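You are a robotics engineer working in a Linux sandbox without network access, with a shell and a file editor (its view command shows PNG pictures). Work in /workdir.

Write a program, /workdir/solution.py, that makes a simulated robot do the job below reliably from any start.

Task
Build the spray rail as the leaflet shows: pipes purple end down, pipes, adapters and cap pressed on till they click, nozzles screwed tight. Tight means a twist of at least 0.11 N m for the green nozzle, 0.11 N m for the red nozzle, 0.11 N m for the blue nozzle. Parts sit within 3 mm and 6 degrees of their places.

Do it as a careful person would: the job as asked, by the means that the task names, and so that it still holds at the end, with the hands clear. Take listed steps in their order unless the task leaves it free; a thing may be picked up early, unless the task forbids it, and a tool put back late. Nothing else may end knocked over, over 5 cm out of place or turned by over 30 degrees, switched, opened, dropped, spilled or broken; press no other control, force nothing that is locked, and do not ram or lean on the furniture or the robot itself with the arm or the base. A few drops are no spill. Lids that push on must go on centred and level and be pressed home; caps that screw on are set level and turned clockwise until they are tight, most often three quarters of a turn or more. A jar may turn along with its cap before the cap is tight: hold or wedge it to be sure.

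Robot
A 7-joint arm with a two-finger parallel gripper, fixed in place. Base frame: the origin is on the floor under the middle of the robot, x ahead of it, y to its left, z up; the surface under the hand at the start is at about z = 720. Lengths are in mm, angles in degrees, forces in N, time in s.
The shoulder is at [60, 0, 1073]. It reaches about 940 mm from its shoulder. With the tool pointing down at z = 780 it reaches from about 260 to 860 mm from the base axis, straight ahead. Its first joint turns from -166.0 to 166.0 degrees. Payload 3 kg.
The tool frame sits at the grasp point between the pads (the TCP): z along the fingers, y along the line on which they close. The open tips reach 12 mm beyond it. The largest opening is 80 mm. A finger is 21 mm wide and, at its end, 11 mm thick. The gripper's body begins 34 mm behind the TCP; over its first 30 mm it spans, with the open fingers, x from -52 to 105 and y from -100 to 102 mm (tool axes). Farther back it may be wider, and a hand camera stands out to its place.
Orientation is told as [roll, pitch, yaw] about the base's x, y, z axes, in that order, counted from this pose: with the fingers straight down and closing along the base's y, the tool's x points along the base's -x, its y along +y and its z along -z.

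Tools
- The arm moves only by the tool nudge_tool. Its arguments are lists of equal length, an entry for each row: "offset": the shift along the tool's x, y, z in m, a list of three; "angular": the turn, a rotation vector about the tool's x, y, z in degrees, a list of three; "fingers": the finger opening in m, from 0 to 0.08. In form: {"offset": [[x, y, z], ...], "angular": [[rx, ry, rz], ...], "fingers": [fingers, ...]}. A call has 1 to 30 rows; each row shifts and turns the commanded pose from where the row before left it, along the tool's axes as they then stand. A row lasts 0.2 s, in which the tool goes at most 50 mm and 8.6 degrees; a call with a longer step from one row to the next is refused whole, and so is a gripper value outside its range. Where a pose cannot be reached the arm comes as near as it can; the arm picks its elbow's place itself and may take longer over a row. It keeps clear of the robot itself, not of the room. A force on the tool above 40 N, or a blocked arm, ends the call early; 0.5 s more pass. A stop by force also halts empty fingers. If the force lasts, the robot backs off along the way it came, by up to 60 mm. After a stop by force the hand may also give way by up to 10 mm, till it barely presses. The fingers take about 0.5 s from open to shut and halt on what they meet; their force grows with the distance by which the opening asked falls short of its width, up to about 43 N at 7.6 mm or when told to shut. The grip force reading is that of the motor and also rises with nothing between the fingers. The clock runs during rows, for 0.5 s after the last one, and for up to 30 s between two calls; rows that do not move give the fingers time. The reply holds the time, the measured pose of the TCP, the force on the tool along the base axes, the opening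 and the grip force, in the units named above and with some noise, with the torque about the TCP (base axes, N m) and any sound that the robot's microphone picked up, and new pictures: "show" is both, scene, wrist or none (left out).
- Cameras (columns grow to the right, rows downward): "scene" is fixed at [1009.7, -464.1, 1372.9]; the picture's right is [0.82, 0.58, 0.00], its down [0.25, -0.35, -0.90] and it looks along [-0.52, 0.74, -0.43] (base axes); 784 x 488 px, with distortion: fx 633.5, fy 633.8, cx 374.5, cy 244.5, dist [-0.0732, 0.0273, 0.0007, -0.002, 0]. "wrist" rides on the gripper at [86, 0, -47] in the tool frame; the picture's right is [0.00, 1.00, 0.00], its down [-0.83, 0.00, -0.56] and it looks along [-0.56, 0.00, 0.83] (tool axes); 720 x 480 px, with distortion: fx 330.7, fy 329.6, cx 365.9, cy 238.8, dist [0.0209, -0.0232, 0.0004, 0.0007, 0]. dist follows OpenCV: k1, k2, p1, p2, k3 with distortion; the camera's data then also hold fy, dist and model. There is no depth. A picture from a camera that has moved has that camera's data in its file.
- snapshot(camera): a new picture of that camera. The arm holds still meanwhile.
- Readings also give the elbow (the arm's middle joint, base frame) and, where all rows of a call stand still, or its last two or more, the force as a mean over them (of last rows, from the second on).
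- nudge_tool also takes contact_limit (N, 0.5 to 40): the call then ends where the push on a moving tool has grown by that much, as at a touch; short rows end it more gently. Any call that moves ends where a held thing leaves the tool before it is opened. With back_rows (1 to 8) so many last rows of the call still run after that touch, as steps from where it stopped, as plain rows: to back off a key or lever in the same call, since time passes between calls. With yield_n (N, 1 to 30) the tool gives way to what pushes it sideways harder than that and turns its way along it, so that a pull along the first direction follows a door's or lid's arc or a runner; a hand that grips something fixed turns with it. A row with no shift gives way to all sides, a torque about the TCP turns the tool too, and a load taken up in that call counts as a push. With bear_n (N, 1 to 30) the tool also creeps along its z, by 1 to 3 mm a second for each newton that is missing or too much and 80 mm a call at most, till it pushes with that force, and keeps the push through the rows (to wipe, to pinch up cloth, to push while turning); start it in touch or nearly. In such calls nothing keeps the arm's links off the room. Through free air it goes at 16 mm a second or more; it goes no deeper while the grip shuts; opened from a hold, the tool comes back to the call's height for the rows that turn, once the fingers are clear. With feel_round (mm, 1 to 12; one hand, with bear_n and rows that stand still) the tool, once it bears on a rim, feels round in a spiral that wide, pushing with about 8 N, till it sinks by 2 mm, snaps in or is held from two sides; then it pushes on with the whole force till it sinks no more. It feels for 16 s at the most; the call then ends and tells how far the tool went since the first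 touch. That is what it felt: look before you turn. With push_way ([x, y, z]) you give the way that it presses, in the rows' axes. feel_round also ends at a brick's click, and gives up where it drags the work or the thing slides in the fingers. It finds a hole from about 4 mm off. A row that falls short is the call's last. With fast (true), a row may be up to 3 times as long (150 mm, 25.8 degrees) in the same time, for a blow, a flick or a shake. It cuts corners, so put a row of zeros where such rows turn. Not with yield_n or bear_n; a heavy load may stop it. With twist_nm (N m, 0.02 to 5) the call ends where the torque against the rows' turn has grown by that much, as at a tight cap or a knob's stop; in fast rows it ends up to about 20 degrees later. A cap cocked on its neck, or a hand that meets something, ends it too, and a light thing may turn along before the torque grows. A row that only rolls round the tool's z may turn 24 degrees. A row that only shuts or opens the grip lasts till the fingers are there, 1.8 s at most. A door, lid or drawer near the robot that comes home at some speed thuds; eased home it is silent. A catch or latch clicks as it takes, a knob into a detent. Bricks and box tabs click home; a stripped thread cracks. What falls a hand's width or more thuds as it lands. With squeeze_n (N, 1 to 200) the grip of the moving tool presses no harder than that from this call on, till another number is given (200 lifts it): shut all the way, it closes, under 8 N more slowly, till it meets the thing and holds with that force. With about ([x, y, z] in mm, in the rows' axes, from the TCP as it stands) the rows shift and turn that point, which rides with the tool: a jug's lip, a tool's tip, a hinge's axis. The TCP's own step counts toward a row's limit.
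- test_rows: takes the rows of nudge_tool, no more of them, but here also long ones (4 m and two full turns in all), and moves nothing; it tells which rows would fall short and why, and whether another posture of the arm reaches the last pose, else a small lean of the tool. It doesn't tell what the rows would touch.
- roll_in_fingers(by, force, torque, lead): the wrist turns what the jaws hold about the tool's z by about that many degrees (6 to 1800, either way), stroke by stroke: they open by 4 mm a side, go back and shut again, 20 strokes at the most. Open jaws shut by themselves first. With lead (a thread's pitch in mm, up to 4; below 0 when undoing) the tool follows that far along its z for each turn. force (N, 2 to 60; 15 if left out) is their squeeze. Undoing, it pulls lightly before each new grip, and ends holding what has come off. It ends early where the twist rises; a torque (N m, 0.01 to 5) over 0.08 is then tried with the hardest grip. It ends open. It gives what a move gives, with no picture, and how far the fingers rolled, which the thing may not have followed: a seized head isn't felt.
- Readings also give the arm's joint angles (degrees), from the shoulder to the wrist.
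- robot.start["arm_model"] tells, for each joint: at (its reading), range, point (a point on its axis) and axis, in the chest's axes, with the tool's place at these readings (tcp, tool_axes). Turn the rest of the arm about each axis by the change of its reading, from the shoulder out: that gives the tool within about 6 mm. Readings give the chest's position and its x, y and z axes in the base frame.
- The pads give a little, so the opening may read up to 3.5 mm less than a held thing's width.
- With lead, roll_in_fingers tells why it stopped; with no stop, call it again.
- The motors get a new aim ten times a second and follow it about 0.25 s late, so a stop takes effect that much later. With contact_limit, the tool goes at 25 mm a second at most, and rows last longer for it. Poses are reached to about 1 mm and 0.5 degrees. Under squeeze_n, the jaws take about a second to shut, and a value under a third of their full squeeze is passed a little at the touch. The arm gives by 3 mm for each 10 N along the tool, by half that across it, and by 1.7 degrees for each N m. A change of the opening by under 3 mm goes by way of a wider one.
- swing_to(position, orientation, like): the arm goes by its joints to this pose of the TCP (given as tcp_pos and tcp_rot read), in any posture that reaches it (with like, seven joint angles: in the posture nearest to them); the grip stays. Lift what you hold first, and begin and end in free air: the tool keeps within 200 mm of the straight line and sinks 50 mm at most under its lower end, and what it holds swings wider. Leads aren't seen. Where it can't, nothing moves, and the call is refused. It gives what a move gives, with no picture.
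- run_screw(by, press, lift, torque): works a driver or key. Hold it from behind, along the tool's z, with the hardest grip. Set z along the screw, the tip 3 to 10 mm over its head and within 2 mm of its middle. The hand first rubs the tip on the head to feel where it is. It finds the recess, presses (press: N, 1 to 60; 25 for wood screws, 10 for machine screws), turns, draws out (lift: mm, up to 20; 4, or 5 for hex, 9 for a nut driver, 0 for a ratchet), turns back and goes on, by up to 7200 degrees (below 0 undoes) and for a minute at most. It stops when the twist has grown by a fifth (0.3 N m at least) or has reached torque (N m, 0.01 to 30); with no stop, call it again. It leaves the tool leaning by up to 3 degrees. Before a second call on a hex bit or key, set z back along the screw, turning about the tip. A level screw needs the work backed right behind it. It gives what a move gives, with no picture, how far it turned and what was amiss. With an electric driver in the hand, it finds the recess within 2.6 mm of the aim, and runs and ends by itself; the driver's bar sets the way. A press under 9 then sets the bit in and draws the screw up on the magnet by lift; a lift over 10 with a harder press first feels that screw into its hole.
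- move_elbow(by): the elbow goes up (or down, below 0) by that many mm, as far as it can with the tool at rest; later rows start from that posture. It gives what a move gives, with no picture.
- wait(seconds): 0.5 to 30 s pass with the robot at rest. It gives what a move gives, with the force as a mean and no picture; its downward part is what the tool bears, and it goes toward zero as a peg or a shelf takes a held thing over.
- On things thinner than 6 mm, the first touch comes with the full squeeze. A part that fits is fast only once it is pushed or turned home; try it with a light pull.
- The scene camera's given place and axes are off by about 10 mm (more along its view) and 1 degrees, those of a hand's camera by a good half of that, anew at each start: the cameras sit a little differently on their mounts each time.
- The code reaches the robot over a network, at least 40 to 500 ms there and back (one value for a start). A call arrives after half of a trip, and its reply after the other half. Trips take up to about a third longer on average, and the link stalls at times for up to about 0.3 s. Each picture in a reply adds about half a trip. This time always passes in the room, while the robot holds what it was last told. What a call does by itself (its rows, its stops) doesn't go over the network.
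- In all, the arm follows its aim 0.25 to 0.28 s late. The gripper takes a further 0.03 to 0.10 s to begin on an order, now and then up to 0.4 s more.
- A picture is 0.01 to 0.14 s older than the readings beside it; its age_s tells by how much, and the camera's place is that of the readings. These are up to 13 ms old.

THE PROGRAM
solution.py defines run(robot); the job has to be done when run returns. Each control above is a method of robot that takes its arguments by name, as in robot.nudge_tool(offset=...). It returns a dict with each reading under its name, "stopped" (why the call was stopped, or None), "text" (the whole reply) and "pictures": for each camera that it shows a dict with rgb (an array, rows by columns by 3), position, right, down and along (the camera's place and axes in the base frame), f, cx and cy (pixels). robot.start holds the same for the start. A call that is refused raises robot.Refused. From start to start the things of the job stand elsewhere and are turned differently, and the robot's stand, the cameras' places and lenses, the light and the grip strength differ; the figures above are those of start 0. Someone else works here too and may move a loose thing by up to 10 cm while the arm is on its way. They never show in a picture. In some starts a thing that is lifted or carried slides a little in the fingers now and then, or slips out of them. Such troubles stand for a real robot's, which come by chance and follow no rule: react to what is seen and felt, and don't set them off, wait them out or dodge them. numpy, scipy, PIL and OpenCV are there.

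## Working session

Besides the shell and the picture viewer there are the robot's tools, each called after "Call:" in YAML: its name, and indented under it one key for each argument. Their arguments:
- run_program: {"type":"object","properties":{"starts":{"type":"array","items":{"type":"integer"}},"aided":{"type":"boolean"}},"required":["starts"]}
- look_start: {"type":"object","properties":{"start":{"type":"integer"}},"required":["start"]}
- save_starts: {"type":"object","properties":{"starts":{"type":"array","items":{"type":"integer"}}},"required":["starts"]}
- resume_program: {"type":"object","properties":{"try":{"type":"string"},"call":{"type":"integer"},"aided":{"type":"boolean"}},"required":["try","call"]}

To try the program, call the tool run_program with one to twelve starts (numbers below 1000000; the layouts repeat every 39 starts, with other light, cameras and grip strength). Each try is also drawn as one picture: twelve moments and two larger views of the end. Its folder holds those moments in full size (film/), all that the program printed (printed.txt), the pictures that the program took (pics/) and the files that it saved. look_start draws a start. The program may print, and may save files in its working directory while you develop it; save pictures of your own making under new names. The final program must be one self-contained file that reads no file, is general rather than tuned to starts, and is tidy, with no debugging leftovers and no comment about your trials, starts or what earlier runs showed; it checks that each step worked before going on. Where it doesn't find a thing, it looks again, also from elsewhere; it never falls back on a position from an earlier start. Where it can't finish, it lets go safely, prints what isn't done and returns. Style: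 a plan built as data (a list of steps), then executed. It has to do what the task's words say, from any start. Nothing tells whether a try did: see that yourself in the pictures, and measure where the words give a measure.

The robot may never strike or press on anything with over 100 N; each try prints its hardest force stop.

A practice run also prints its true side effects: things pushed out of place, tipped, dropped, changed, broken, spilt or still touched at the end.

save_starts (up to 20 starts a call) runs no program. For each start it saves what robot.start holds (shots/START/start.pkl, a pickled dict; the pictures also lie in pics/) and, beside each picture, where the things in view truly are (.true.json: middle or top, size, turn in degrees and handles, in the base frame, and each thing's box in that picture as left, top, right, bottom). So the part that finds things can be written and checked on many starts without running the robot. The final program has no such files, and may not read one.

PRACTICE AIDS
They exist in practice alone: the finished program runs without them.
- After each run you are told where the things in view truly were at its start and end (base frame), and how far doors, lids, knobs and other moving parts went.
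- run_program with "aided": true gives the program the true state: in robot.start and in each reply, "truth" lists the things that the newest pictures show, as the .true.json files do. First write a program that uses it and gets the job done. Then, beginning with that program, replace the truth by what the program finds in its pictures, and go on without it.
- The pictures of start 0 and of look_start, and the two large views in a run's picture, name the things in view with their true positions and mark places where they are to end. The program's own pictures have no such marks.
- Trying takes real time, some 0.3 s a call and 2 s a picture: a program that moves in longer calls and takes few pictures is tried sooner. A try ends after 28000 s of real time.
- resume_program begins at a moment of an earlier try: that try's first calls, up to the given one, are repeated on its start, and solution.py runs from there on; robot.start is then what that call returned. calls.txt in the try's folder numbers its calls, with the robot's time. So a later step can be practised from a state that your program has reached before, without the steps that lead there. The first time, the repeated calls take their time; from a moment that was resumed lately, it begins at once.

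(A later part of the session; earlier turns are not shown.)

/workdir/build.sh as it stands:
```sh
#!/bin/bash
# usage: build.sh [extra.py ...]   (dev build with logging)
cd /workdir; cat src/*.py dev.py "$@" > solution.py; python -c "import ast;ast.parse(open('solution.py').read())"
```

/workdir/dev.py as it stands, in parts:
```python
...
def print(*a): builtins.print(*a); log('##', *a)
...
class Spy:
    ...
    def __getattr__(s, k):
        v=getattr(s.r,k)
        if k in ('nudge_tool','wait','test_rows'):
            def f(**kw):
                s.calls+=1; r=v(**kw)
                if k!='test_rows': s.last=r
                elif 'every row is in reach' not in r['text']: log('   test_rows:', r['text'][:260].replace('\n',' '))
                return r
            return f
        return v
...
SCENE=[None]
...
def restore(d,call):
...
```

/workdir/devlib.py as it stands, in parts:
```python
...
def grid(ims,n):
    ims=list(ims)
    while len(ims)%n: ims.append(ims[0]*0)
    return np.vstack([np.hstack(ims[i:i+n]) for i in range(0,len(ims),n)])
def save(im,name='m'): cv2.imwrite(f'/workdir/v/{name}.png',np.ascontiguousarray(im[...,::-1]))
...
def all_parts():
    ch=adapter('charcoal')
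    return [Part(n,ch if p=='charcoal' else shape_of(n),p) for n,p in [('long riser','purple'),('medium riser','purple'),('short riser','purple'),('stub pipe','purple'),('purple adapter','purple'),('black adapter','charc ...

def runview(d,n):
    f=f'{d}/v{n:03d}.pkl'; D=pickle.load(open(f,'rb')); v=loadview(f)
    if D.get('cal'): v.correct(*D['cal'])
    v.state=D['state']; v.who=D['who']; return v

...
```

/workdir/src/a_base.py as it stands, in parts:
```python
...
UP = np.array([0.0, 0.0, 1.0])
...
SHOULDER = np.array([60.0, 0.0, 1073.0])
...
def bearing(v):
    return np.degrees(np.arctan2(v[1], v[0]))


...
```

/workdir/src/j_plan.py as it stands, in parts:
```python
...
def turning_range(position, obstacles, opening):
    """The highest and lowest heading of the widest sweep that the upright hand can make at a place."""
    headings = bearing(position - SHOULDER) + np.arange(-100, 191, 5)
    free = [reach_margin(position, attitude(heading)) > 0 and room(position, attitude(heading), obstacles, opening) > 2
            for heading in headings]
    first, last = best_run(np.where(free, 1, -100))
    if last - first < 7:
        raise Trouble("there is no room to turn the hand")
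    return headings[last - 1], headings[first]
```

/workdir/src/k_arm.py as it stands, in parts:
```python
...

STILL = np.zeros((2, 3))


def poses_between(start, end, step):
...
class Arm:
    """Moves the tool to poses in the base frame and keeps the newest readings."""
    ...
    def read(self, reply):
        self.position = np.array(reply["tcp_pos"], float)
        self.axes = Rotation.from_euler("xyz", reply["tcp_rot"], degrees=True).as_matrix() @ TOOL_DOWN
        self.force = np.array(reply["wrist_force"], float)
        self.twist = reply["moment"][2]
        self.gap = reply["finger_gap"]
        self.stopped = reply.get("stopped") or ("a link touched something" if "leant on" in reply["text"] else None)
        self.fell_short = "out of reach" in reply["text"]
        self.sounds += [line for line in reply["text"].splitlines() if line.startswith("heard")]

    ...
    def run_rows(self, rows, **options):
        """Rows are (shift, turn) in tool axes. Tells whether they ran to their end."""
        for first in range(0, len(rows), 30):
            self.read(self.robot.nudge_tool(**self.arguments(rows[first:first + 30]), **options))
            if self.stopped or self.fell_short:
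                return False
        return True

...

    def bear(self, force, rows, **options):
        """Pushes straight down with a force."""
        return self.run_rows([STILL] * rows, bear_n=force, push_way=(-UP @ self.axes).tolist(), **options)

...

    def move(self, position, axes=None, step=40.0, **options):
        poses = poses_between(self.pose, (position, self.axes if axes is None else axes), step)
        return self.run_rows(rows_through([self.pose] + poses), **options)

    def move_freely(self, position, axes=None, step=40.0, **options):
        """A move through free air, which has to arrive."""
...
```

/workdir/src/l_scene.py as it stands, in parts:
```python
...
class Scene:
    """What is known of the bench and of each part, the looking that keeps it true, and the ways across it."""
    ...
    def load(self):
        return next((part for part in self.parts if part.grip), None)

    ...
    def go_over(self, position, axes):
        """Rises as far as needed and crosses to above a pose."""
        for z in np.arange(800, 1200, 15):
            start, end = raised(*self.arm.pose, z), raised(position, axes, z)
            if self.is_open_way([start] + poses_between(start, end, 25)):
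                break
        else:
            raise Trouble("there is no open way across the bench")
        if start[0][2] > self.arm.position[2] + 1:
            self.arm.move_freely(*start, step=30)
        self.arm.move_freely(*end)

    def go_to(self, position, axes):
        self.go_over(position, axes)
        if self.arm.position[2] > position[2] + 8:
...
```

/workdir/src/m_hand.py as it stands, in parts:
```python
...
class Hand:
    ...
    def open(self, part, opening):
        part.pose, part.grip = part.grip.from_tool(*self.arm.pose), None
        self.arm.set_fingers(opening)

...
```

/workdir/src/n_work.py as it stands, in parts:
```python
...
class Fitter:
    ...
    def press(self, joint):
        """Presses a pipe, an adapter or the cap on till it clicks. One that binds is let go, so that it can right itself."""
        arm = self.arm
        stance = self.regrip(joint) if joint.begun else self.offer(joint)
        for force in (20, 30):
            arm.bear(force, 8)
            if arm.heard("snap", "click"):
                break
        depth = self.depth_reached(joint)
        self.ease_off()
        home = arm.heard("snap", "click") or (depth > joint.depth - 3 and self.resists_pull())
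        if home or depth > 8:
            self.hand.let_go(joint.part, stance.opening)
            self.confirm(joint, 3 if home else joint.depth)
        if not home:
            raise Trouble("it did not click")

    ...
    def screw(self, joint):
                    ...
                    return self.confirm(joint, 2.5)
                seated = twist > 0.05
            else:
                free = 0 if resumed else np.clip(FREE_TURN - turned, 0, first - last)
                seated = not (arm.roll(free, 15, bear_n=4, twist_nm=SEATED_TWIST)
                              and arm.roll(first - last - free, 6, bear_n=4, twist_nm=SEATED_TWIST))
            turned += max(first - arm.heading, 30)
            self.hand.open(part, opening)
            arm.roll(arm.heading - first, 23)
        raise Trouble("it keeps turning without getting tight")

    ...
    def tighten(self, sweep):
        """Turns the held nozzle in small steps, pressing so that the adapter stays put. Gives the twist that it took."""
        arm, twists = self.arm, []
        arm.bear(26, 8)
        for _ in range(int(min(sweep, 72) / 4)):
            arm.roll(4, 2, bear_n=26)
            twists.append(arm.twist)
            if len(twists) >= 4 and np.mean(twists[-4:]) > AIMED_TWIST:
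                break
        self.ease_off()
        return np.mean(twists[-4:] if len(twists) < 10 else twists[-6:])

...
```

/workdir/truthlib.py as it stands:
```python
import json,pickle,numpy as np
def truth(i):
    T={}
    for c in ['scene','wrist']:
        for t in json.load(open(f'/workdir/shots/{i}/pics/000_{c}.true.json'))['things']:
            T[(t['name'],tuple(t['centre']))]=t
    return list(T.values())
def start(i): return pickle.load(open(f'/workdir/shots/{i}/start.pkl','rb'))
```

```bash
cd /workdir && cat > t.py <<'E'
from devlib import *
d='runs/022_start1'; n=len(glob.glob(d+'/v*.pkl')); ims=[]
for i in range(1,n+1):
    v=runview(d,i); print(i,v.who,[(t['name'],t['centre']) for t in v.truth if 'blue noz' in t['name']])
    im=cv2.resize(v.rgb,(480,320)); cv2.putText(im,str(i),(5,25),0,0.9,(255,255,0),2); ims.append(im)
save(grid(ims,3))
E
rm -f v/m.png; python t.py; grep "heard" runs/022_start1/log.txt | cut -c1-200; sed -n '1,12p' runs/022_start1/log.txt | cut -c1-170
```

```text
1 picture<look<check<take [('blue nozzle', [318.0, 1208.0, 13.0])]
2 picture<look<check<take [('blue nozzle', [318.0, 1208.0, 13.0])]
3 picture<look<hover<offer [('blue nozzle', [318.0, 1208.0, 13.0])]
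4 picture<look<sight_part<confirm [('blue nozzle', [318.0, 1208.0, 13.0])]
5 picture<look<sight_part<confirm [('blue nozzle', [318.0, 1208.0, 13.0])]
6 picture<look<check<take [('blue nozzle', [318.0, 1208.0, 13.0])]
7 picture<look<check<take [('blue nozzle', [318.0, 1208.0, 13.0])]
8 picture<look<hover<offer [('blue nozzle', [318.0, 1208.0, 13.0])]
9 picture<look<sight_part<confirm [('blue nozzle', [318.0, 1208.0, 13.0])]
c599 t886.5 roll<_t2<screw [318.4, 624.1, 929.0] [0.0, 0.3, -115.1] F [0.9, -3.1, 27.2] Mz -0.03 gap 23.5 J [19, 52, 63, 94, -50, 66, -150] ['heard: pop']
c600 t888.7 bear<ease_off<_t2 [318.4, 623.1, 929.1] [0.0, -0.1, -115.0] F [-0.2, -0.3, 0.5] Mz 0.02 gap 23.5 J [19, 52, 63, 94, -49, 67, -151] ['heard: snap']
c642 t941.9 bear<press<execute [509.0, 431.5, 830.5] [-0.2, 0.0, 109.9] F [-3.3, -5.8, 20.3] Mz -0.01 gap 32.1 J [9, 40, 37, 109, -35, 42, -44] ['heard: snap']
c0 t740.3 __init__<run<run [446.5, 496.9, 963.2] [-0.6, -0.4, -162.1] F [0.0, 0.1, -0.4] Mz -0.01 gap 37.8 J [-11, 70, 88, 102, -70, 84, -108] ['taken']
== STEP green nozzle call 497 real 14:05:54
   PLAN green nozzle cpu 0.4 cost 7.0 grip [0.0, 0.0, 17.5] slant 0 easing 0 pick h70 lean 0 open 41 place h110 lean 0 open 41
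c500 t745.3 move_freely<go_over<take [488.7, 167.2, 848.6] [0.0, 0.0, 69.9] F [-0.3, 0.6, 0.0] Mz 0.05 gap 37.8 J [-63, 61, 80, 139, -76, 62, 0] 
c501 t746.4 picture<look<check [488.8, 167.3, 848.4] [0.0, 0.0, 70.0] F [-0.3, 0.2, -0.1] Mz -0.01 gap 37.8 J [-63, 61, 80, 138, -76, 62, 0] 
   snap 1
   CHECK True cap 0.32 noz 0.44
c503 t748.6 move_freely<take<fetch [488.2, 166.2, 792.3] [0.0, 0.0, 70.0] F [0.3, 0.7, 0.1] Mz -0.01 gap 40.6 J [-58, 64, 72, 137, -83, 59, 2] 
c504 t749.7 picture<look<check [488.2, 166.1, 792.4] [0.0, 0.0, 70.0] F [-0.5, 0.6, 1.2] Mz 0.01 gap 40.6 J [-58, 64, 72, 137, -83, 59, 2] 
   snap 2
   CHECK True cap 0.29 noz 0.41
c506 t752.5 move_freely<settle<close_in [488.7, 166.3, 759.4] [0.0, 0.0, 70.0] F [-0.2, -0.2, 1.0] Mz 0.0 gap 40.6 J [-55, 65, 66, 135, -87, 56, 4] 
```

View /workdir/runs/022_start1/film.png

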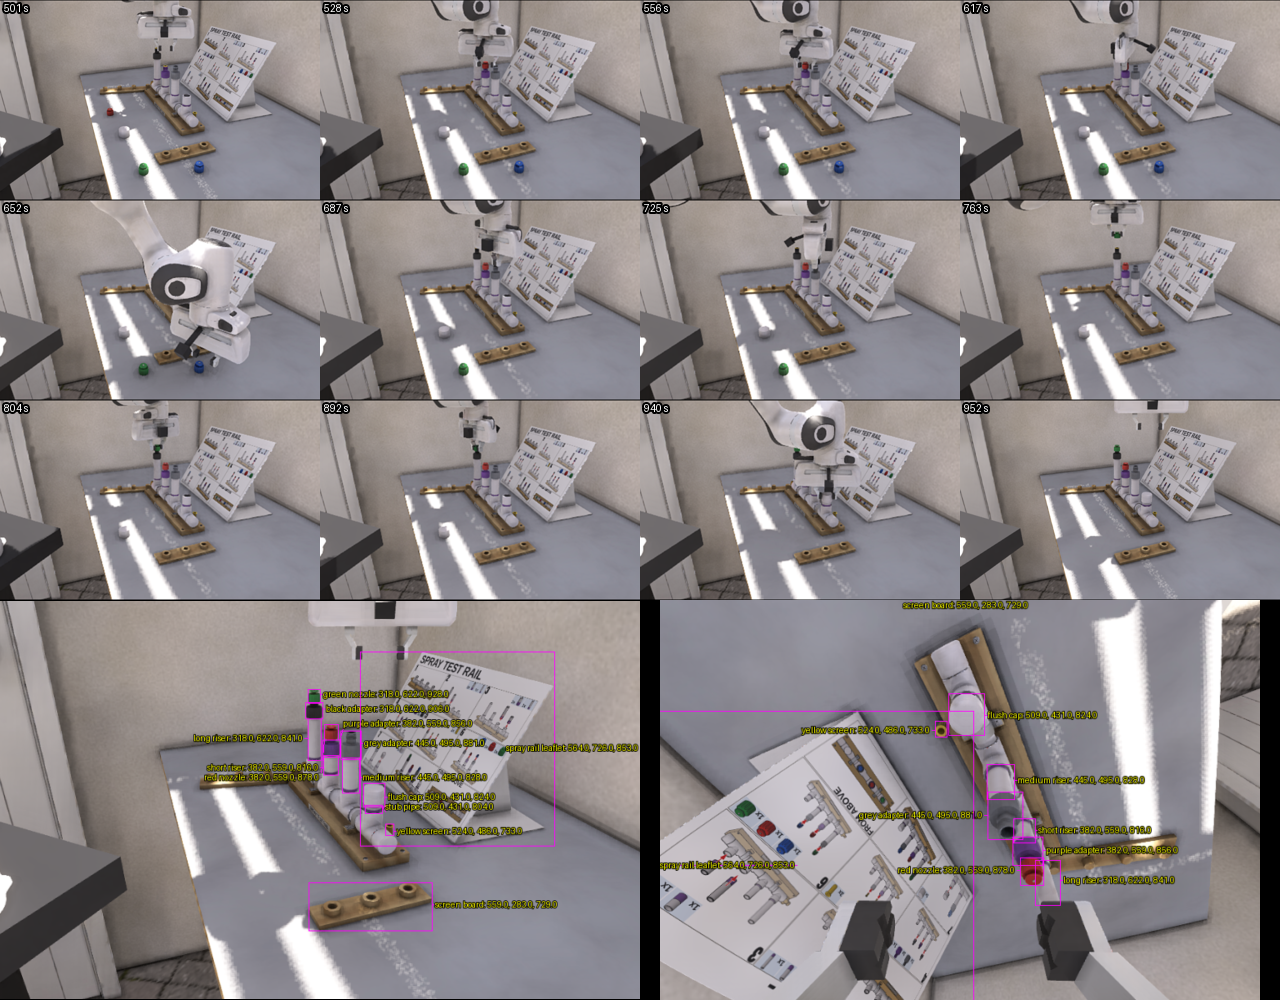

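```bash
cd /workdir && python - <<'E'
p='src/k_arm.py'; s=open(p).read()
s=s.replace('''        self.gap = reply["finger_gap"]
''','''        self.gap = reply["finger_gap"]
        self.elbow_swing = abs(reply["joint angles"][2])
''')
old=s[s.index('    def bear(self'):s.index('    def move(self')]
new='''    def relief(self):
        """The shift that takes away the present sideways push on the tool."""
        return SIDEWAYS_GIVE * self.force * [1, 1, 0] @ self.axes

    def bear(self, force, rows, **options):
        """Pushes straight down with a force."""
        first = STILL if "feel_round" in options else (self.relief(), STILL[1])
        return self.run_rows([first] + [STILL] * (rows - 1), bear_n=force, push_way=(-UP @ self.axes).tolist(), **options)

    def roll(self, angle, step, **options):
        """Turns the tool clockwise about its own axis, by at most step degrees a row."""
        count = int(np.ceil(abs(angle) / step))
        shift = self.relief() if options else STILL[0]
        return self.run_rows([(shift * (row == 0), [0, 0, angle / count]) for row in range(count)], **options)

    def raise_elbow(self):
        if self.elbow_swing > 20:
            self.read(self.robot.move_elbow(by=200))

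'''
s=s.replace(old,new)
s=s.replace('''STILL = np.zeros((2, 3))
''','''STILL = np.zeros((2, 3))
SIDEWAYS_GIVE = 0.15
''')
open(p,'w').write(s)
p='src/l_scene.py'; s=open(p).read()
s=s.replace('''        self.arm.move_freely(*end)

''','''        self.arm.move_freely(*end)
        self.arm.raise_elbow()

''')
open(p,'w').write(s)
p='src/j_plan.py'; s=open(p).read()
s=s.replace('''    """The highest and lowest heading of the widest sweep that the upright hand can make at a place."""
    headings = bearing(position - SHOULDER) + np.arange(-100, 191, 5)''','''    """The highest and lowest heading of the widest sweep that the upright hand can make at a place."""
    headings = bearing(position - SHOULDER) + np.arange(-65, 156, 5)''')
open(p,'w').write(s)
p='src/n_work.py'; s=open(p).read()
s=s.replace('''        for force in (20, 30):
            arm.bear(force, 8)
''','''        for force in (13, 20, 26, 30):
            arm.bear(force, 6)
''')
s=s.replace('''        arm.bear(26, 8)
        for _ in range(int(min''','''        for force in (10, 18, 26):
            arm.bear(force, 4)
        for _ in range(int(min''')
s=s.replace('''            arm.roll(arm.heading - first, 23)
''','''            arm.roll(arm.heading - (first + last) / 2, 23)
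            arm.raise_elbow()
            arm.roll(arm.heading - first, 23)
''')
open(p,'w').write(s)
p='dev.py'; s=open(p).read()
s=s.replace("if k in ('nudge_tool','wait','test_rows'):","if k in ('nudge_tool','wait','test_rows','move_elbow'):")
open(p,'w').write(s)
E
cat > x.py <<'E'
restore('020_start1', 328)
_sv=Scene.survey
def _sv2(self):
    _sv(self)
    for p in self.parts:
        if p.name in ('third screen','red nozzle','flush cap'): p.fitted=True
Scene.survey=_sv2
_roll=Arm.roll
def roll(self,angle,step,**o):
    if o and SCENE[0].load.name=='green nozzle': o['yield_n']=2
    return _roll(self,angle,step,**o)
Arm.roll=roll
E
./build.sh x.py
```

```text
(no output)
```

Call:
resume_program:
  try: "020_start1"
  call: 328
  aided: true

```text
start 1: the program ran to its end; ended at 753 s after 171 calls; force stops 0; side effects: none; picture: runs/023_start1/film.png
truly, at the start (base frame, mm): yellow screen middle [609.0, 468.0, 733.0], turned -42.0 degrees; yellow screen middle [431.0, 171.0, 733.0], turned -36.0 degrees; yellow screen middle [524.0, 486.0, 733.0], turned 26.0 degrees; long riser middle [248.0, 672.0, 792.0], turned -57.0 degrees; short riser middle [138.0, 836.0, 757.0], turned -89.0 degrees; medium riser middle [112.0, 447.0, 770.0], turned -81.0 degrees; stub pipe middle [331.0, 459.0, 746.0], turned -136.0 degrees; black adapter middle [29.0, 627.0, 741.0], turned 8.0 degrees; purple adapter middle [396.0, 246.0, 741.0], turned -155.0 degrees; grey adapter middle [352.0, 712.0, 741.0], turned 101.0 degrees; green nozzle middle [488.0, 166.0, 731.0], turned 62.0 degrees; red nozzle middle [717.0, 476.0, 731.0], turned 152.0 degrees; blue nozzle middle [613.0, 231.0, 731.0], turned 137.0 degrees; flush cap middle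 [355.0, 293.0, 733.0], turned 2.0 degrees; screen board middle [559.0, 283.0, 729.0], turned -45.0 degrees; blue tape spool middle [760.0, 117.0, 728.0], turned -45.0 degrees
truly, at the end (base frame, mm): yellow screen middle [382.0, 558.0, 866.0], turned 20.0 degrees; yellow screen middle [524.0, 486.0, 733.0], turned 26.0 degrees; long riser middle [318.0, 622.0, 841.0], turned -57.0 degrees; short riser middle [382.0, 559.0, 816.0], turned 124.0 degrees; medium riser middle [445.0, 495.0, 828.0], turned -111.0 degrees; stub pipe middle [509.0, 431.0, 804.0], turned -116.0 degrees; black adapter middle [318.0, 622.0, 906.0], turned -31.0 degrees; purple adapter middle [382.0, 559.0, 856.0], turned -134.0 degrees; grey adapter middle [445.0, 495.0, 881.0], turned 152.0 degrees; green nozzle middle [318.0, 622.0, 928.0], turned 65.0 degrees; red nozzle middle [230.0, 396.0, 731.0], turned 172.0 degrees; blue nozzle middle [445.0, 495.0, 903.0], turned 162.0 degrees; flush cap middle [355.0, 293.0, 733.0], turned 2.0 degrees; peg board middle [168.0, 619.0, 733.0], turned -57.0 degrees; spray rail leaflet middle [564.0, 726.0, 853.0], turned -48.0 degrees
The spray rail is built.
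```

```bash
cd /workdir; grep -v "snap \|^       " runs/023_start1/log.txt | grep -v "settle<\|set_fingers<\|CHECK\|picture<" | cut -c1-200 | sed 's/<screw<execute//; s/^c[0-9]* //'
```

```text
t500.9 __init__<run<run [382.4, 557.8, 948.0] [0.0, 2.0, 109.9] F [-0.4, 0.0, -0.2] Mz 0.0 gap 31.5 J [39, 27, 24, 103, -15, 55, -40] ['taken']
== STEP blue nozzle call 328 real 14:14:51
   PLAN blue nozzle cpu 0.2 cost 6.8 grip [0.0, 0.0, 17.5] slant 0 easing 0 pick h70 lean 0 open 41 place h100 lean 0 open 41
t504.5 move_freely<go_over<take [613.3, 231.7, 875.5] [0.2, 0.1, 70.2] F [0.1, 0.8, 0.0] Mz 0.02 gap 31.5 J [13, 25, 10, 116, -6, 40, -43] 
t508.0 move_freely<take<fetch [613.6, 231.8, 793.4] [-0.2, -0.1, 70.2] F [-0.1, 0.2, 0.3] Mz 0.01 gap 40.6 J [14, 34, 8, 115, -9, 31, -41] 
   GRIP blue nozzle [-0.1, -0.0, 16.7] [-0.0, -0.0, -100.0] TRUE [613.0, 231.0, 731.0] tilt 0 err [0.0, 0.1, 0.7]
t516.3 lift<fetch<offer [613.6, 231.2, 762.5] [-0.1, 0.0, 70.2] F [-0.5, -0.4, -0.5] Mz -0.02 gap 23.8 J [15, 38, 8, 114, -10, 28, -41] 
t517.9 move_freely<go_over<go_to [613.4, 229.7, 829.0] [-0.1, 0.0, 70.2] F [-0.2, -0.5, 0.5] Mz -0.01 gap 23.8 J [13, 30, 9, 116, -8, 34, -42] 
t520.5 move_freely<go_over<go_to [446.8, 496.7, 963.4] [0.2, -0.3, 99.8] F [0.3, -0.5, 0.8] Mz 0.0 gap 23.8 J [30, 22, 24, 107, -11, 53, -41] 
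t521.3 raise_elbow<go_over<go_to [447.1, 496.6, 963.0] [0.3, -0.4, 99.8] F [0.9, 0.1, -0.2] Mz -0.02 gap 23.8 J [30, 22, 24, 107, -11, 53, -41] ['out of reach, approached as far as the arm can: r
   HELD blue nozzle [-0.3, 0.0, 16.7] [-0.0, -0.0, -100.0] noz 0.40 noz 0.39 noz 0.39 noz 0.39 TRUE [447.0, 496.0, 958.0] tilt 0 err [0.0, 1.0, 0.1]
   MATE [445.9, 494.6, 891.6] moved [0.2, -0.6] ada 0.46
t528.7 bear<offer<screw [445.6, 494.9, 912.7] [-0.2, -0.4, 99.7] F [-2.1, 0.3, 5.8] Mz 0.01 gap 23.8 J [31, 26, 23, 110, -13, 46, -39] 
t530.1 bear<ease_off<screw [445.5, 494.8, 912.7] [-0.3, -0.4, 99.7] F [-1.5, 3.0, 0.1] Mz 0.03 gap 23.8 J [31, 26, 23, 110, -13, 46, -39] 
t532.7 move_freely<let_go<screw [447.3, 494.3, 967.5] [-0.3, -0.4, 99.7] F [-0.3, -0.2, 1.2] Mz 0.0 gap 40.7 J [30, 21, 24, 108, -11, 53, -41] 
   ABOVE blue nozzle 4.8 noz 0.51 TRUE [446.0, 494.0, 908.0] tilt 1 err [-0.1, 0.6, -4.7]
t538.2 move_freely<go_over<go_to [445.1, 494.4, 946.5] [0.3, -0.2, -152.9] F [0.4, 1.0, 0.8] Mz 0.02 gap 36.9 J [15, 28, 41, 108, -22, 53, -141] 
t539.3 raise_elbow<go_over<go_to [445.1, 494.3, 946.5] [0.3, -0.2, -153.0] F [0.5, 0.0, -0.2] Mz 0.03 gap 36.9 J [24, 25, 31, 108, -16, 52, -144] ['out of reach, approached as far as the arm can:
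t547.3 roll<roll<screw [445.3, 495.2, 909.1] [-0.1, 0.1, -12.9] F [-2.3, -1.1, 0.8] Mz 0.01 gap 24.1 J [56, 25, -4, 110, 2, 46, 64] 
t550.0 roll<roll<screw [446.3, 494.8, 907.7] [-0.2, -0.2, 97.6] F [1.2, -0.1, 0.0] Mz -0.01 gap 37.0 J [38, 26, 15, 110, -9, 46, -40] 
t551.7 roll<roll<screw [446.4, 495.2, 907.8] [0.3, 0.3, -153.0] F [-0.1, 0.0, -0.4] Mz 0.01 gap 37.0 J [22, 29, 33, 109, -22, 48, -141] 
t558.2 roll<roll<screw [445.4, 495.4, 909.2] [0.0, 0.2, -13.0] F [-2.9, -1.9, 4.9] Mz -0.03 gap 23.4 J [53, 25, -1, 110, 1, 46, 64] 
t561.2 roll<roll<screw [445.2, 494.2, 907.7] [-0.1, 0.1, 97.8] F [0.7, -0.1, 0.3] Mz 0.02 gap 37.8 J [36, 26, 18, 110, -11, 46, -39] 
t562.9 roll<roll<screw [445.8, 494.9, 908.8] [0.1, 0.2, -153.1] F [-1.2, -0.1, 1.2] Mz -0.01 gap 37.8 J [20, 30, 35, 109, -22, 48, -140] 
t570.7 roll<roll<screw [446.0, 495.0, 908.1] [0.2, 0.3, -13.2] F [-0.8, 0.9, 4.2] Mz 0.0 gap 23.8 J [52, 25, 0, 110, 0, 46, 65] 
t573.7 roll<roll<screw [445.4, 495.0, 906.6] [0.2, 0.1, 97.7] F [0.1, 0.3, 0.2] Mz 0.04 gap 36.9 J [34, 26, 19, 109, -11, 46, -38] 
t575.3 roll<roll<screw [445.4, 494.8, 905.5] [0.1, 0.0, -153.0] F [0.9, -0.1, -0.2] Mz -0.02 gap 36.9 J [18, 31, 37, 109, -24, 48, -140] 
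t580.3 roll<roll<screw [445.4, 494.9, 908.0] [0.5, 0.4, 16.7] F [-4.3, 1.0, 2.4] Mz -0.03 gap 24.2 J [46, 25, 6, 110, -3, 46, 37] 
t582.1 roll<roll<screw [445.2, 495.1, 907.8] [0.3, 0.1, -13.5] F [-2.0, 1.1, 4.6] Mz 0.01 gap 24.2 J [51, 25, 1, 110, 0, 45, 66] 
t585.4 roll<roll<screw [445.5, 494.7, 906.6] [0.3, -0.1, 97.9] F [-0.2, -0.2, 1.8] Mz -0.04 gap 37.1 J [33, 27, 20, 109, -12, 46, -38] 
t586.3 raise_elbow [445.4, 494.8, 906.7] [0.3, -0.1, 97.4] F [-0.7, -0.4, 0.1] Mz -0.04 gap 37.1 J [33, 26, 20, 109, -12, 46, -38] ['out of reach, approached as far as the arm can: 
t587.9 roll<roll<screw [446.3, 494.2, 906.0] [-0.5, -0.2, -152.5] F [0.3, -0.6, -0.2] Mz 0.0 gap 37.1 J [16, 32, 40, 109, -26, 49, -139] 
t597.3 roll<roll<screw [445.5, 494.8, 905.4] [0.0, -0.2, 28.5] F [-2.5, 2.0, 2.1] Mz 0.06 gap 23.8 J [43, 25, 10, 110, -6, 45, 28] 
t598.7 roll<roll<screw [445.6, 494.7, 905.4] [0.3, -0.2, 13.8] F [-1.7, 0.3, 0.5] Mz -0.05 gap 23.8 J [45, 25, 8, 110, -4, 45, 41] ['stopped in row 4: the torque grew by the amount asked; the com
t601.1 roll<roll<screw [445.5, 494.6, 905.3] [-0.2, -0.1, 97.7] F [0.1, -0.6, -0.8] Mz 0.0 gap 36.8 J [32, 27, 22, 110, -14, 46, -37] 
t602.0 raise_elbow [445.3, 494.8, 905.6] [-0.2, -0.2, 97.1] F [0.0, 0.3, -1.0] Mz -0.02 gap 36.8 J [32, 27, 22, 110, -13, 46, -36] ['out of reach, approached as far as the arm can: 
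t603.6 roll<roll<screw [445.4, 494.8, 905.7] [-0.1, 0.4, -152.3] F [-0.1, -0.2, -0.2] Mz -0.03 gap 36.8 J [14, 32, 41, 109, -28, 49, -138] 
t608.4 bear<tighten<screw [445.4, 494.7, 905.9] [0.0, -0.2, -152.8] F [-2.7, -2.8, 10.6] Mz -0.05 gap 24.0 J [14, 32, 41, 108, -27, 50, -138] 
t609.8 bear<tighten<screw [445.4, 494.9, 905.8] [0.1, 0.0, -152.8] F [-3.6, -4.9, 19.3] Mz -0.02 gap 24.0 J [15, 32, 41, 108, -28, 50, -138] 
t611.2 bear<tighten<screw [445.4, 494.9, 905.8] [0.0, 0.4, -152.8] F [-3.2, -3.5, 25.8] Mz 0.01 gap 24.0 J [15, 32, 41, 109, -28, 49, -137] 
t612.2 roll<roll<tighten [445.4, 494.8, 905.8] [0.0, 0.4, -156.5] F [-0.7, -1.7, 26.1] Mz 0.1 gap 24.0 J [15, 32, 40, 109, -27, 49, -134] 
t613.2 roll<roll<tighten [445.3, 494.8, 905.7] [-0.2, 0.6, -160.5] F [-1.6, -2.6, 26.0] Mz 0.26 gap 24.0 J [16, 32, 40, 109, -27, 48, -130] 
t614.2 roll<roll<tighten [445.2, 494.7, 905.4] [-0.3, 0.7, -164.6] F [0.7, 0.5, 24.4] Mz 0.24 gap 24.0 J [16, 31, 39, 109, -26, 48, -126] 
t615.2 roll<roll<tighten [445.2, 494.9, 905.1] [-0.2, 0.8, -168.5] F [0.8, 0.0, 24.2] Mz 0.19 gap 24.0 J [17, 31, 38, 109, -26, 48, -123] 
t617.4 bear<ease_off<tighten [445.1, 494.7, 905.2] [-0.2, 0.5, -168.7] F [3.3, 5.8, 1.0] Mz 0.08 gap 24.0 J [17, 31, 38, 109, -26, 48, -123] 
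t620.6 move_freely<let_go<screw [444.0, 493.0, 958.5] [-0.1, 0.0, -169.2] F [0.4, -0.4, 0.0] Mz -0.01 gap 37.1 J [14, 26, 41, 108, -21, 54, -125] 
   ABOVE blue nozzle 0.4 noz 0.46 TRUE [445.0, 495.0, 903.0] tilt 0 err [0.9, -0.4, 0.3]
== STEP green nozzle call 411 real 14:16:23
   PLAN green nozzle cpu 0.4 cost 7.0 grip [0.0, 0.0, 17.5] slant 0 easing 0 pick h70 lean 0 open 41 place h110 lean 0 open 41
t626.8 move_freely<go_over<take [489.0, 165.3, 849.1] [-0.1, -0.1, 69.9] F [0.6, -0.5, 0.1] Mz 0.02 gap 37.1 J [3, 10, 17, 145, -7, 25, -44] 
t629.9 move_freely<take<fetch [489.3, 166.7, 792.6] [-0.1, 0.0, 70.1] F [0.5, 0.6, 0.1] Mz 0.02 gap 41.1 J [7, 20, 12, 144, -14, 17, -38] 
   GRIP green nozzle [0.7, 0.0, 17.9] [-0.2, -0.0, -100.0] TRUE [488.0, 166.0, 731.0] tilt 0 err [0.9, 0.3, 0.7]
t639.2 lift<fetch<offer [489.6, 165.8, 763.1] [-0.1, -0.1, 70.0] F [-0.1, -0.4, 0.4] Mz -0.01 gap 23.7 J [9, 25, 9, 142, -17, 14, -36] 
t641.5 move_freely<go_over<go_to [489.3, 166.1, 875.0] [-0.1, 0.0, 70.1] F [-0.7, 0.0, 0.5] Mz 0.01 gap 23.7 J [2, 6, 19, 145, -4, 29, -46] 
t645.3 move_freely<go_over<go_to [318.9, 625.1, 986.2] [-0.2, -0.1, 109.8] F [0.1, 0.4, -0.3] Mz -0.02 gap 23.7 J [39, 31, 34, 94, -20, 61, -31] 
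t646.4 raise_elbow<go_over<go_to [318.7, 625.2, 986.2] [-0.1, -0.3, 109.8] F [0.6, 0.2, -0.4] Mz -0.01 gap 23.7 J [47, 29, 25, 94, -13, 60, -34] ['out of reach, approached as far as the arm can: 
   HELD green nozzle [0.1, 0.0, 17.9] [-0.2, 0.0, -100.0] noz 0.44 noz 0.42 noz 0.43 noz 0.44 TRUE [319.0, 624.0, 980.0] tilt 0 err [0.0, 1.1, 0.0]
   MATE [318.6, 623.0, 916.6] moved [0.4, 0.4] ada 0.33
t655.9 bear<offer<screw [318.0, 623.2, 939.1] [0.1, -0.1, 110.0] F [-0.5, -1.7, 6.4] Mz 0.02 gap 23.7 J [47, 32, 24, 96, -15, 55, -34] 
t657.3 bear<ease_off<screw [317.9, 623.0, 939.1] [0.1, -0.1, 110.0] F [0.6, 1.0, 1.1] Mz 0.05 gap 23.7 J [47, 32, 24, 96, -15, 55, -34] 
t660.1 move_freely<let_go<screw [318.9, 623.1, 993.8] [0.0, -0.2, 110.0] F [0.0, -0.6, -0.2] Mz 0.01 gap 40.8 J [46, 28, 25, 94, -13, 61, -35] 
   ABOVE green nozzle 4.4 noz 0.50 TRUE [318.0, 622.0, 933.0] tilt 0 err [0.6, 1.0, -4.7]
t665.9 move_freely<go_over<go_to [318.5, 622.5, 971.7] [0.2, 0.3, -137.1] F [-0.2, -0.1, 0.0] Mz 0.02 gap 36.8 J [32, 35, 43, 94, -27, 61, -140] 
t667.3 raise_elbow<go_over<go_to [318.4, 622.6, 971.8] [0.1, 0.3, -137.2] F [-0.3, 0.0, 1.3] Mz -0.03 gap 36.8 J [50, 29, 21, 95, -12, 58, -148] ['out of reach, approached as far as the arm can: 
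t675.3 roll<roll<screw [317.8, 622.0, 935.0] [-0.1, 0.3, 2.2] F [-1.8, 0.3, 2.1] Mz 0.03 gap 23.8 J [78, 31, -13, 97, 8, 54, 60] 
t677.9 roll<roll<screw [319.5, 622.0, 933.1] [0.0, -0.1, 113.3] F [0.4, 0.5, -0.1] Mz -0.01 gap 37.2 J [62, 30, 6, 97, -4, 53, -44] 
t679.5 roll<roll<screw [318.7, 622.2, 933.3] [-0.1, 0.0, -137.9] F [0.1, -0.3, -0.3] Mz 0.01 gap 37.2 J [46, 32, 24, 97, -16, 54, -145] 
t684.9 roll<roll<screw [318.2, 622.5, 933.5] [-0.2, 0.1, 1.8] F [-0.4, -1.2, 5.5] Mz -0.04 gap 23.6 J [75, 30, -8, 97, 5, 54, 63] 
t687.9 roll<roll<screw [317.9, 622.5, 931.4] [0.1, 0.4, 113.3] F [-0.7, 0.2, -0.1] Mz -0.02 gap 36.7 J [59, 31, 10, 97, -7, 54, -42] 
t689.5 roll<roll<screw [318.5, 622.3, 930.4] [0.0, -0.2, -137.3] F [0.2, -0.3, -0.3] Mz -0.02 gap 36.7 J [43, 34, 29, 96, -19, 55, -144] 
t698.0 roll<roll<screw [317.7, 622.0, 932.7] [0.5, 0.2, 1.8] F [-2.1, 2.5, 3.0] Mz 0.0 gap 24.0 J [72, 30, -5, 98, 4, 52, 64] 
t700.6 roll<roll<screw [318.9, 621.3, 930.4] [0.1, -0.4, 112.7] F [0.0, -0.5, -0.1] Mz 0.03 gap 37.0 J [56, 31, 14, 97, -8, 53, -40] 
t702.4 roll<roll<screw [318.4, 621.0, 930.5] [-0.2, 0.1, -137.4] F [-0.8, 0.4, -0.5] Mz 0.01 gap 37.0 J [40, 34, 32, 97, -21, 55, -143] 
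t707.4 roll<roll<screw [318.2, 621.6, 932.2] [0.0, 0.2, 33.3] F [-0.2, -0.2, 4.1] Mz 0.01 gap 24.2 J [65, 30, 2, 97, -1, 53, 35] 
t709.1 roll<roll<screw [318.0, 622.0, 932.1] [-0.2, 0.2, 1.9] F [-2.9, -3.4, 4.6] Mz 0.03 gap 24.2 J [70, 30, -2, 97, 2, 53, 64] 
t712.5 roll<roll<screw [317.9, 622.1, 930.7] [0.0, -0.2, 113.3] F [0.2, 0.4, 0.7] Mz -0.01 gap 36.9 J [52, 31, 18, 97, -11, 53, -39] 
t714.1 roll<roll<screw [317.8, 622.5, 930.2] [0.2, -0.1, -137.5] F [-0.7, 0.0, 0.2] Mz -0.03 gap 36.9 J [38, 36, 35, 96, -24, 56, -141] 
t723.7 roll<roll<screw [318.0, 621.9, 931.1] [-0.2, 0.0, 43.9] F [0.0, -0.4, 4.5] Mz -0.01 gap 23.6 J [62, 30, 7, 97, -5, 53, 26] 
t725.6 roll<roll<screw [317.9, 622.1, 931.0] [-0.3, 0.1, 15.6] F [0.3, 0.8, 0.9] Mz -0.02 gap 23.6 J [65, 30, 2, 97, -2, 53, 53] ['stopped in row 6: the torque grew by the amount asked; the comma
t728.1 roll<roll<screw [317.5, 622.4, 930.9] [0.4, 0.4, 112.5] F [0.5, -0.1, -0.3] Mz -0.04 gap 37.6 J [51, 32, 20, 96, -13, 54, -37] 
t729.7 roll<roll<screw [318.4, 622.3, 930.5] [0.4, -0.1, -137.5] F [0.2, 1.0, 1.2] Mz -0.03 gap 37.6 J [36, 36, 37, 96, -26, 57, -140] 
t732.9 bear<tighten<screw [318.4, 623.0, 931.8] [-0.2, -0.2, -137.6] F [-0.5, -4.0, 10.1] Mz -0.02 gap 23.7 J [36, 37, 38, 96, -26, 57, -140] 
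t734.3 bear<tighten<screw [318.5, 623.1, 931.7] [-0.2, 0.0, -137.6] F [-2.3, -7.1, 18.5] Mz 0.03 gap 23.7 J [36, 37, 38, 96, -26, 56, -140] 
t735.7 bear<tighten<screw [318.5, 623.0, 931.7] [-0.3, 0.3, -137.6] F [-1.8, -5.9, 27.6] Mz 0.03 gap 23.7 J [36, 36, 38, 96, -26, 56, -140] 
t736.7 roll<roll<tighten [318.4, 622.7, 931.7] [-0.3, 0.5, -141.4] F [0.3, -1.2, 25.7] Mz 0.11 gap 23.7 J [36, 36, 37, 96, -25, 56, -136] 
t737.7 roll<roll<tighten [318.5, 622.6, 931.6] [-0.3, 0.5, -145.5] F [-0.1, -1.1, 25.2] Mz 0.14 gap 23.7 J [37, 36, 36, 96, -25, 55, -132] 
t738.7 roll<roll<tighten [318.5, 622.5, 931.6] [-0.4, 0.5, -149.2] F [0.3, -0.9, 27.0] Mz 0.07 gap 23.7 J [37, 36, 36, 97, -24, 55, -129] 
t739.7 roll<roll<tighten [318.7, 622.5, 931.6] [-0.4, 0.4, -153.3] F [-0.6, -1.1, 26.8] Mz 0.2 gap 23.7 J [38, 35, 35, 96, -24, 55, -125] 
t740.7 roll<roll<tighten [318.6, 622.4, 931.6] [-0.3, 0.5, -157.1] F [0.2, -1.6, 26.4] Mz 0.14 gap 23.7 J [38, 35, 34, 97, -23, 55, -122] 
t741.7 roll<roll<tighten [318.6, 622.4, 931.6] [-0.5, 0.4, -161.0] F [-0.1, 0.2, 26.2] Mz 0.17 gap 23.7 J [39, 35, 34, 97, -23, 55, -118] 
t742.7 roll<roll<tighten [318.6, 622.3, 931.6] [-0.5, 0.4, -165.1] F [-0.8, 0.7, 26.1] Mz 0.18 gap 23.7 J [40, 35, 33, 97, -22, 55, -114] 
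t744.9 bear<ease_off<tighten [319.0, 622.1, 931.6] [-0.5, 0.3, -165.4] F [1.8, 7.1, 2.3] Mz 0.06 gap 23.7 J [39, 34, 33, 97, -22, 55, -114] 
t748.1 move_freely<let_go<screw [318.0, 620.5, 985.0] [0.1, -0.2, -165.8] F [0.7, 0.8, 0.1] Mz -0.03 gap 36.8 J [38, 31, 35, 94, -19, 61, -115] 
   ABOVE green nozzle 0.5 noz 0.46 TRUE [318.0, 622.0, 928.0] tilt 0 err [0.6, 1.0, 0.3]
t752.5 run<run<<module> [318.0, 620.5, 1049.4] [0.1, -0.2, -165.9] F [-0.3, -0.4, 0.6] Mz 0.0 gap 39.8 J [38, 27, 37, 90, -17, 69, -117] 
## The spray rail is built.
```

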